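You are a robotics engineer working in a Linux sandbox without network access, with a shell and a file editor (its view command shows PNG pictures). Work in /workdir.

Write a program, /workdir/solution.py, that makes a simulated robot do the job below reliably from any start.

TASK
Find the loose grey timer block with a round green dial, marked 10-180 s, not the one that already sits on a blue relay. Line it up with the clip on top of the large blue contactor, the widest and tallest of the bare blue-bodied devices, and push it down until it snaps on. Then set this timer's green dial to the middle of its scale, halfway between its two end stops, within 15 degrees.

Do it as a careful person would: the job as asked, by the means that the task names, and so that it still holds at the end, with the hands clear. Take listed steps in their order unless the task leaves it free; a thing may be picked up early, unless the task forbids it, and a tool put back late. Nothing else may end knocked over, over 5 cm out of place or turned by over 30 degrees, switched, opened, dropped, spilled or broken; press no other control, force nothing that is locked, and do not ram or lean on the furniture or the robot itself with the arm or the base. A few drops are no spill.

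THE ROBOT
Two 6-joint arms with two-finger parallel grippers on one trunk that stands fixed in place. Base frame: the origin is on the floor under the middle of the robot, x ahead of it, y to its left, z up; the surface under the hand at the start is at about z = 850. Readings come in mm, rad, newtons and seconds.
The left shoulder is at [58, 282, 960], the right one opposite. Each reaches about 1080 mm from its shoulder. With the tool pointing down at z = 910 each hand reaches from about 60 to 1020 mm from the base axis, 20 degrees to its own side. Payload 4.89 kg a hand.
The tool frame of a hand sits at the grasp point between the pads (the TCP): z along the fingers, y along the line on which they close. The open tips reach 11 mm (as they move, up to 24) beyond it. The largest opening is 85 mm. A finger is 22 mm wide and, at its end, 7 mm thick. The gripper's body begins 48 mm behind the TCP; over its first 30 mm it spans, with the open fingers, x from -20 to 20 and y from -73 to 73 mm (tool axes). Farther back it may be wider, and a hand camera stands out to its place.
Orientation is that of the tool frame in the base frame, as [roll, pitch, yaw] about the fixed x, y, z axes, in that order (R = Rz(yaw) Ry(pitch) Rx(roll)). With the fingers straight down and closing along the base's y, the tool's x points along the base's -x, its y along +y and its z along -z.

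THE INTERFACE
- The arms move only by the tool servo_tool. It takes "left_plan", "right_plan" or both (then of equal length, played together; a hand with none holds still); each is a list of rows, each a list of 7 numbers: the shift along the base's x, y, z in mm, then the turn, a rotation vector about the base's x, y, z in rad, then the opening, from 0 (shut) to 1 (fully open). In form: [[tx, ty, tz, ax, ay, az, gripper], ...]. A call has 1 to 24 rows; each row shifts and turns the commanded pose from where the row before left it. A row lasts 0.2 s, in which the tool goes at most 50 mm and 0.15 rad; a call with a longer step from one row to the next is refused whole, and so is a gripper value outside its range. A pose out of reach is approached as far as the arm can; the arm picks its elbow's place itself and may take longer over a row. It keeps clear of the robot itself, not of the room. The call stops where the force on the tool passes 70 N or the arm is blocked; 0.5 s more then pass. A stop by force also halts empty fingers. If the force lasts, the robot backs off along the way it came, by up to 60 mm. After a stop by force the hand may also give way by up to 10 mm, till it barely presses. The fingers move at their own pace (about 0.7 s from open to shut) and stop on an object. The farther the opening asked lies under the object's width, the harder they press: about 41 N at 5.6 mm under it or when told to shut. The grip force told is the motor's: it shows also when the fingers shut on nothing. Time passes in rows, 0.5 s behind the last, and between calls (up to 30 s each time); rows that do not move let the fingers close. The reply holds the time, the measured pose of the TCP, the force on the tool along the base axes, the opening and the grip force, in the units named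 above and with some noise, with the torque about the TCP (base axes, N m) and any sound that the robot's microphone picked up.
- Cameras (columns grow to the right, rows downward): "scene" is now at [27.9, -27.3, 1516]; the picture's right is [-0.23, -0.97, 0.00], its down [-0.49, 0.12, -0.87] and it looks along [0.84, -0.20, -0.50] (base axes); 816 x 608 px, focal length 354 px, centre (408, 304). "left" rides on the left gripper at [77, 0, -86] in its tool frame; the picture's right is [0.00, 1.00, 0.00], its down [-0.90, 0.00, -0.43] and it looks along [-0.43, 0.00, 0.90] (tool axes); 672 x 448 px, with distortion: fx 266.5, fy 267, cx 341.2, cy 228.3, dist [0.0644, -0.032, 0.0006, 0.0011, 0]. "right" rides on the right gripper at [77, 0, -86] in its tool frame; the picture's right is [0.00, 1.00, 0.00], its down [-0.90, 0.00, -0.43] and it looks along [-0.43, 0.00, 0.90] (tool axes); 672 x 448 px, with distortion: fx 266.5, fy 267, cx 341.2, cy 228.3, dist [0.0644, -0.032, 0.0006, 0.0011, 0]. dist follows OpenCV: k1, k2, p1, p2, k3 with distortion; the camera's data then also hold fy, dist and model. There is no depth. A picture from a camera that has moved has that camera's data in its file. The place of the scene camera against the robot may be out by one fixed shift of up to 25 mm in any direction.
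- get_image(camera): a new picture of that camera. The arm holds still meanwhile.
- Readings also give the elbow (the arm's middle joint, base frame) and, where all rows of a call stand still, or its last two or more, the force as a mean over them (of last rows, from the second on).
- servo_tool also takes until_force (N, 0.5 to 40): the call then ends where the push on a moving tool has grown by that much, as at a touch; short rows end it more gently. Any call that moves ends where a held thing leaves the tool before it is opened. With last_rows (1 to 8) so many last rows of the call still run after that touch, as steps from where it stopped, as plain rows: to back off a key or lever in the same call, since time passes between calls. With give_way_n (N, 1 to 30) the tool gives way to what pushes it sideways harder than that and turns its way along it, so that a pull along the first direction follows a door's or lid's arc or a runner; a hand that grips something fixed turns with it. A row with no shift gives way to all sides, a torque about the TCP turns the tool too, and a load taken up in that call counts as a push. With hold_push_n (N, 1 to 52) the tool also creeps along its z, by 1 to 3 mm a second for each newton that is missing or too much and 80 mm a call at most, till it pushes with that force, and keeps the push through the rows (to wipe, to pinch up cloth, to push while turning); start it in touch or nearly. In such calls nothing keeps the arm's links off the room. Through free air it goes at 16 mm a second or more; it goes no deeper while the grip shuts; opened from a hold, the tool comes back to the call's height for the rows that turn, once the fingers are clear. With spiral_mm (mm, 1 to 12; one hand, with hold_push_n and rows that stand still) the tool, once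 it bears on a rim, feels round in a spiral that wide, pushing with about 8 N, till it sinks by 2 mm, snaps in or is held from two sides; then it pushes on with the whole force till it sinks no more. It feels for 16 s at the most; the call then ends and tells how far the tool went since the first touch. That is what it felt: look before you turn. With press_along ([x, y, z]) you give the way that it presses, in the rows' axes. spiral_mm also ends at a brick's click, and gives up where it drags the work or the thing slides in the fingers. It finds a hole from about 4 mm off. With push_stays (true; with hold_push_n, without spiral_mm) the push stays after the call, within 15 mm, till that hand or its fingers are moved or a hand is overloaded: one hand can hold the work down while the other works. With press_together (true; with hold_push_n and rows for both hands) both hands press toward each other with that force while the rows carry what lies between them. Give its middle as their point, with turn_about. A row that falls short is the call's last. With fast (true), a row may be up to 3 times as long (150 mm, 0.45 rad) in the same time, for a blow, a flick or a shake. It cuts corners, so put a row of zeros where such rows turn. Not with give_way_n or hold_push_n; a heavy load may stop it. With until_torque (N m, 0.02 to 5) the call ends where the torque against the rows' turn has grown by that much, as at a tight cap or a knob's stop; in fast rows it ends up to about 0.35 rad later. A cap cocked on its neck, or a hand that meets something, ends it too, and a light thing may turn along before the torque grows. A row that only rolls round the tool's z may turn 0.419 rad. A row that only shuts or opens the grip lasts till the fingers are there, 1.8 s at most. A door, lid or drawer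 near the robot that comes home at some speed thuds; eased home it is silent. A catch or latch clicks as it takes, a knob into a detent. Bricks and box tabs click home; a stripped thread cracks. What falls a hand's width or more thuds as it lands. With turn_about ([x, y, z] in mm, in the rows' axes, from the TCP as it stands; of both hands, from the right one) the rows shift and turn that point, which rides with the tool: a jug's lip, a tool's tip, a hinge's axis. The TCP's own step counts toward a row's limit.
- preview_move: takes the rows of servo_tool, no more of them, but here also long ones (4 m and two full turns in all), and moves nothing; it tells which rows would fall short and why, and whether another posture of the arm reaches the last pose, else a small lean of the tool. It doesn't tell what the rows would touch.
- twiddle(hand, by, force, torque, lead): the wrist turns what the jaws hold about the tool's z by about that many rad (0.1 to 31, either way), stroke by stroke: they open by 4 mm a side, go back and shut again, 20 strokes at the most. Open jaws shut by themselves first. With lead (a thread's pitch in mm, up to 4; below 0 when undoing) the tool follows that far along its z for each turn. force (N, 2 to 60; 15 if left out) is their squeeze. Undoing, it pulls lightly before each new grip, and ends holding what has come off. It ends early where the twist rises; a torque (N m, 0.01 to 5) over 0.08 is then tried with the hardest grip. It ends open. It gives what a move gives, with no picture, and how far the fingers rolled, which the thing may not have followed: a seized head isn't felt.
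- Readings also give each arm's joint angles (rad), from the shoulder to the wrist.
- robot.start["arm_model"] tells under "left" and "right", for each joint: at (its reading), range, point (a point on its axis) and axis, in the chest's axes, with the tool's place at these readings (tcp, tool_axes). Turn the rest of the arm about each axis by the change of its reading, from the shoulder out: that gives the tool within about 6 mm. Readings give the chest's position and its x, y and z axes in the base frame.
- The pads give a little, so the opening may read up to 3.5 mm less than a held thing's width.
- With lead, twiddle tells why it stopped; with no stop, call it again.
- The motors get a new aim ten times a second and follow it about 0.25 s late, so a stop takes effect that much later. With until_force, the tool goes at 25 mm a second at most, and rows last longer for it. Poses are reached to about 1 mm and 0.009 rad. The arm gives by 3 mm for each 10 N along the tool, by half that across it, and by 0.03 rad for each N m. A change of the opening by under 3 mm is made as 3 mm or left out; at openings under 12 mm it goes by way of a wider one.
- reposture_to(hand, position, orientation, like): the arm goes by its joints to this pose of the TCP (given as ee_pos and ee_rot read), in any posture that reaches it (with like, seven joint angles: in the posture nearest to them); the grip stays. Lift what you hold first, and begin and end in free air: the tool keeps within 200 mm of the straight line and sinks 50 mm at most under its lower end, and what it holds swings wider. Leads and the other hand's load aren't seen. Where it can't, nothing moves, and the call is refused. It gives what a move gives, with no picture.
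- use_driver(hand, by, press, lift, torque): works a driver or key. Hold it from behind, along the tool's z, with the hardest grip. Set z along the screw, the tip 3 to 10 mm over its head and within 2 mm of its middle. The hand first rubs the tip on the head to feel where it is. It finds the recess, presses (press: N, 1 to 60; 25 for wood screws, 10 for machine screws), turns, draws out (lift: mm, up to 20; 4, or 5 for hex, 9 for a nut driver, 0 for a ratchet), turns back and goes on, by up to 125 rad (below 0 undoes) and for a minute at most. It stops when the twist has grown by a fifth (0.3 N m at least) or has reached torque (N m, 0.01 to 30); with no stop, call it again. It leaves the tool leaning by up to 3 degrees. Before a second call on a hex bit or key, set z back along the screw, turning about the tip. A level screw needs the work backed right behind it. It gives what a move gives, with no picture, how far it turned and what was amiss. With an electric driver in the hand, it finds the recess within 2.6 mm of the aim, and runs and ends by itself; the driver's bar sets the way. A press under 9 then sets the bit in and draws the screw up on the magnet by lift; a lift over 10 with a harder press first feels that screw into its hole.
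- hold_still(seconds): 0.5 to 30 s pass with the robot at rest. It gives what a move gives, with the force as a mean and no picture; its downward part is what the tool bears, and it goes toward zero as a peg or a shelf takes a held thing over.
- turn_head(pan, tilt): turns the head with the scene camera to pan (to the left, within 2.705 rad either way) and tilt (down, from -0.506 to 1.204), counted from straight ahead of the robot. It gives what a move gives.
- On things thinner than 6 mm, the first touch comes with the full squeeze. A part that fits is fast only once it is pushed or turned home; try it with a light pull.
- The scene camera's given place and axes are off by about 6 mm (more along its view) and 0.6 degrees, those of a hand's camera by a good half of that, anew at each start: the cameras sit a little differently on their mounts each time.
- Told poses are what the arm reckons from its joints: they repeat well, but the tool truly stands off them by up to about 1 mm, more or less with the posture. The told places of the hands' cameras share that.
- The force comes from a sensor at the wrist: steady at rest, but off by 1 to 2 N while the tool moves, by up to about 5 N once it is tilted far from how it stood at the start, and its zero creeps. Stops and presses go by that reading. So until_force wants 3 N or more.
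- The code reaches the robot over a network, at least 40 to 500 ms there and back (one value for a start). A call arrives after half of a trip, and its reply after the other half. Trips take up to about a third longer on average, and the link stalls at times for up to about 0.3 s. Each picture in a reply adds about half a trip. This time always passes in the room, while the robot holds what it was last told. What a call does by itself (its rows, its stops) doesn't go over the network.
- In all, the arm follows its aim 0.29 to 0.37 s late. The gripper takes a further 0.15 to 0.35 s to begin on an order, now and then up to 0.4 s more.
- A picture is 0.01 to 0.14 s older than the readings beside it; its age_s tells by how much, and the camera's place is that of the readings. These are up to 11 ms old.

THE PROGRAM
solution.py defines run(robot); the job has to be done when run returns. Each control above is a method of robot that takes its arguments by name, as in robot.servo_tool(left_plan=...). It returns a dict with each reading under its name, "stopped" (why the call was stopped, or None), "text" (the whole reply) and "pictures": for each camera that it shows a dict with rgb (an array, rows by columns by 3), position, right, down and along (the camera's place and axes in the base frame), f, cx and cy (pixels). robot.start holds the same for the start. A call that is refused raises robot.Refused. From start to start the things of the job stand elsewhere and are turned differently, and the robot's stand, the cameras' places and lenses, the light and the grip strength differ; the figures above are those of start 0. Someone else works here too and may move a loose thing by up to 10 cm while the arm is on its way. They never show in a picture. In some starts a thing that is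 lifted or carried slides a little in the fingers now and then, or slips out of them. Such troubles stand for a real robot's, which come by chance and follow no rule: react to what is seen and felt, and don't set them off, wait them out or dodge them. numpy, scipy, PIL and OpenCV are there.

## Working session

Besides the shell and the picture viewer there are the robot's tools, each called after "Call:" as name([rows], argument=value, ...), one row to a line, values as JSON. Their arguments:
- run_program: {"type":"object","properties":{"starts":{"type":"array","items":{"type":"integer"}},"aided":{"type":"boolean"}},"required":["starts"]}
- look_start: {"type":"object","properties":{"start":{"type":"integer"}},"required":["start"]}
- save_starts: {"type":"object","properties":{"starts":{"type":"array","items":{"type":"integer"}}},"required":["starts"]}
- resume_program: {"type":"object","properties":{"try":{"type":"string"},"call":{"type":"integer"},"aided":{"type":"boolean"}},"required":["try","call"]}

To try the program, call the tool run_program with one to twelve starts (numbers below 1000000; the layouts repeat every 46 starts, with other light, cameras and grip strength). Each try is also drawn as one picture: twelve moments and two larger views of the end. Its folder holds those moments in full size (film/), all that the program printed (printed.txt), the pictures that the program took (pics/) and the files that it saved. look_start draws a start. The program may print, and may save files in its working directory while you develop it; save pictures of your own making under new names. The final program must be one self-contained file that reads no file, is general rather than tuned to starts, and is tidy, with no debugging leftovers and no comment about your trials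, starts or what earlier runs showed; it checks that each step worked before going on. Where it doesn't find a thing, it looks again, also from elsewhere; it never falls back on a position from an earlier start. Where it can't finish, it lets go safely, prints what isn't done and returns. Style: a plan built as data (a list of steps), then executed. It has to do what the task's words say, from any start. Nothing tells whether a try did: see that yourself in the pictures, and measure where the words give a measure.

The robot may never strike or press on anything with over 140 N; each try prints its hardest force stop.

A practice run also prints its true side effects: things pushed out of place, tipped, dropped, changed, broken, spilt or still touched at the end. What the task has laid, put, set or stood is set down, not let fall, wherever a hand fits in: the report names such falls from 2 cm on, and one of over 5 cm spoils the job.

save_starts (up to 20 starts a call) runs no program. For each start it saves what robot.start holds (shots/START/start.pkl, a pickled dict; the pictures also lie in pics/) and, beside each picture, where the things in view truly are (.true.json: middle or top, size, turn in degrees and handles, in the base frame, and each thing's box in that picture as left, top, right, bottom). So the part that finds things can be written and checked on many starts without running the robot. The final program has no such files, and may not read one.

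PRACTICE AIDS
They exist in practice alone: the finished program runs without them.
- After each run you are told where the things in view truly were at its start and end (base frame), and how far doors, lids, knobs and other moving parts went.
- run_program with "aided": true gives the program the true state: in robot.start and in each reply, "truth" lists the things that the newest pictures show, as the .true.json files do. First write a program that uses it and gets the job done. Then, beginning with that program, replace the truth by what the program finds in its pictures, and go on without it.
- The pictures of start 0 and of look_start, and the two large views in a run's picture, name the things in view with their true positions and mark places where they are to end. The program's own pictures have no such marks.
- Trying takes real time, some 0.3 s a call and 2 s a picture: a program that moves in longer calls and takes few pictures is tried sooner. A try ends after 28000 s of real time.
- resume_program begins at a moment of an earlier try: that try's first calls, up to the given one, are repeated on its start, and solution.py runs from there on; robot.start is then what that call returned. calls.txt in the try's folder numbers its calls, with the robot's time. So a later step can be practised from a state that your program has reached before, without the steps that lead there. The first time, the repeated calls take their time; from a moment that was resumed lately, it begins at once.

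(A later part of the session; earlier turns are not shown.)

View /tmp/o.png

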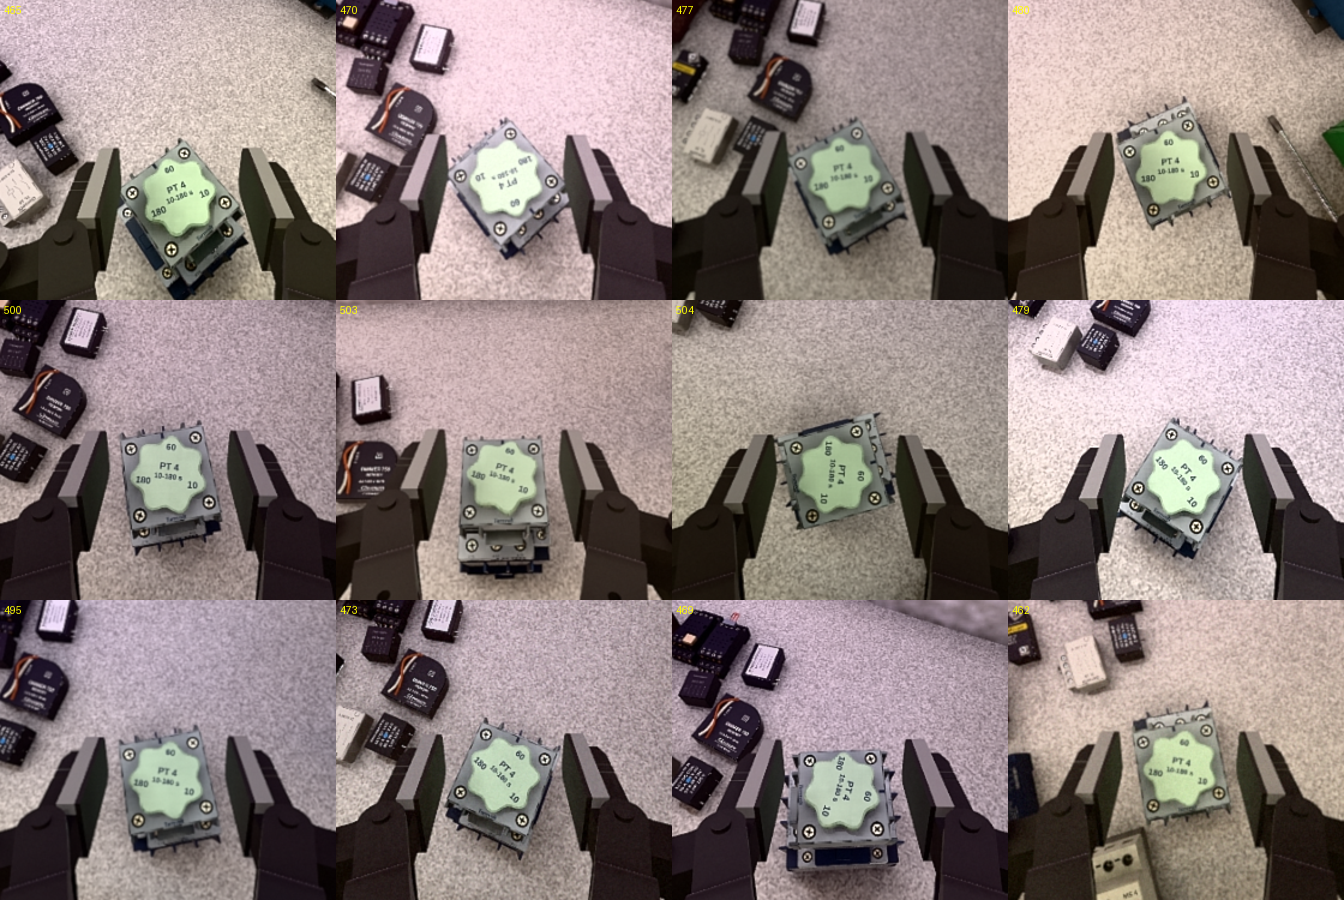

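View /workdir/runs/047_start465/film.png

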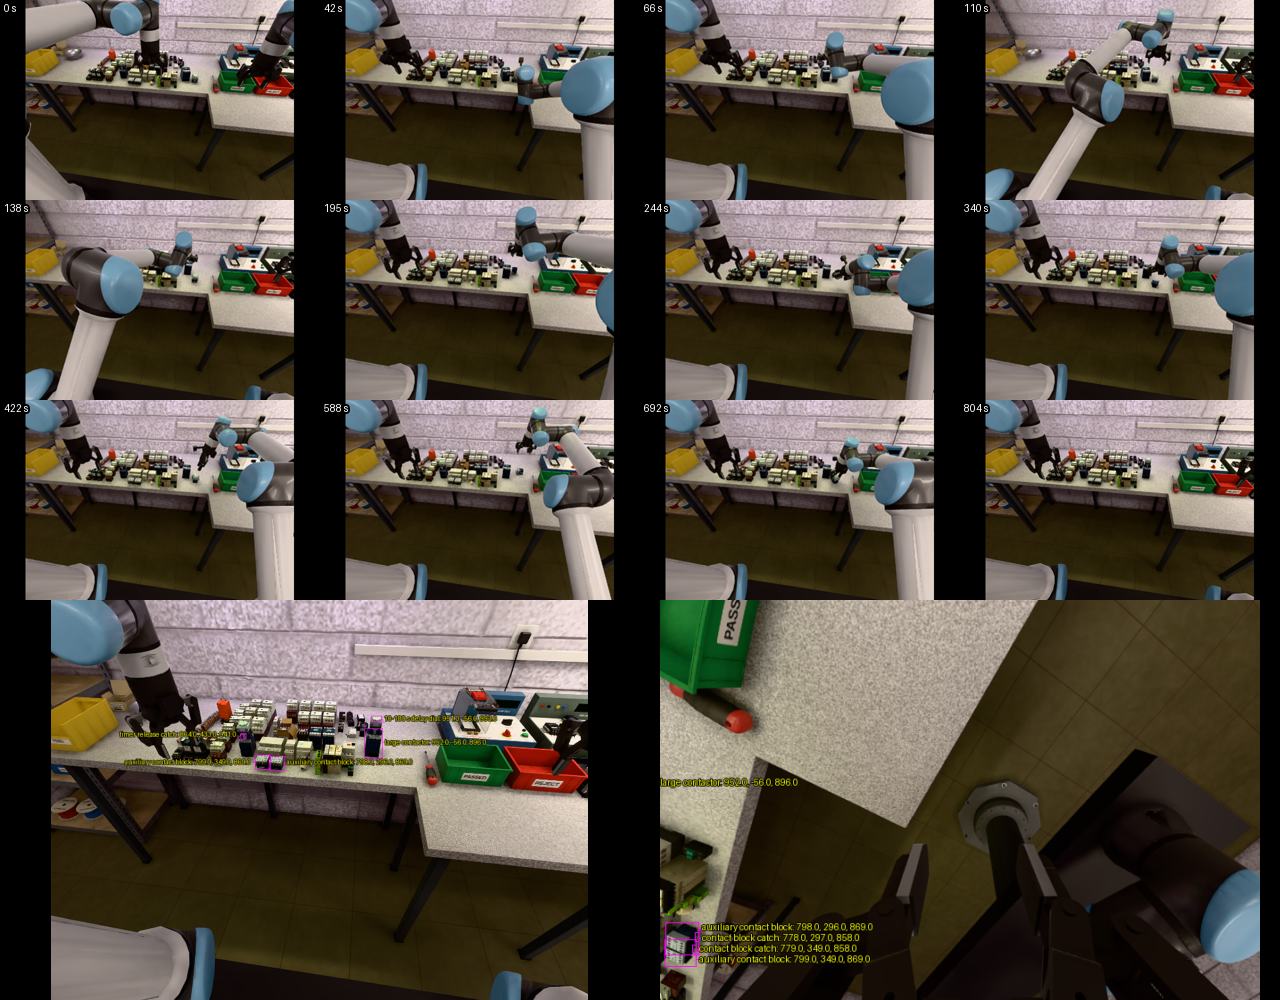

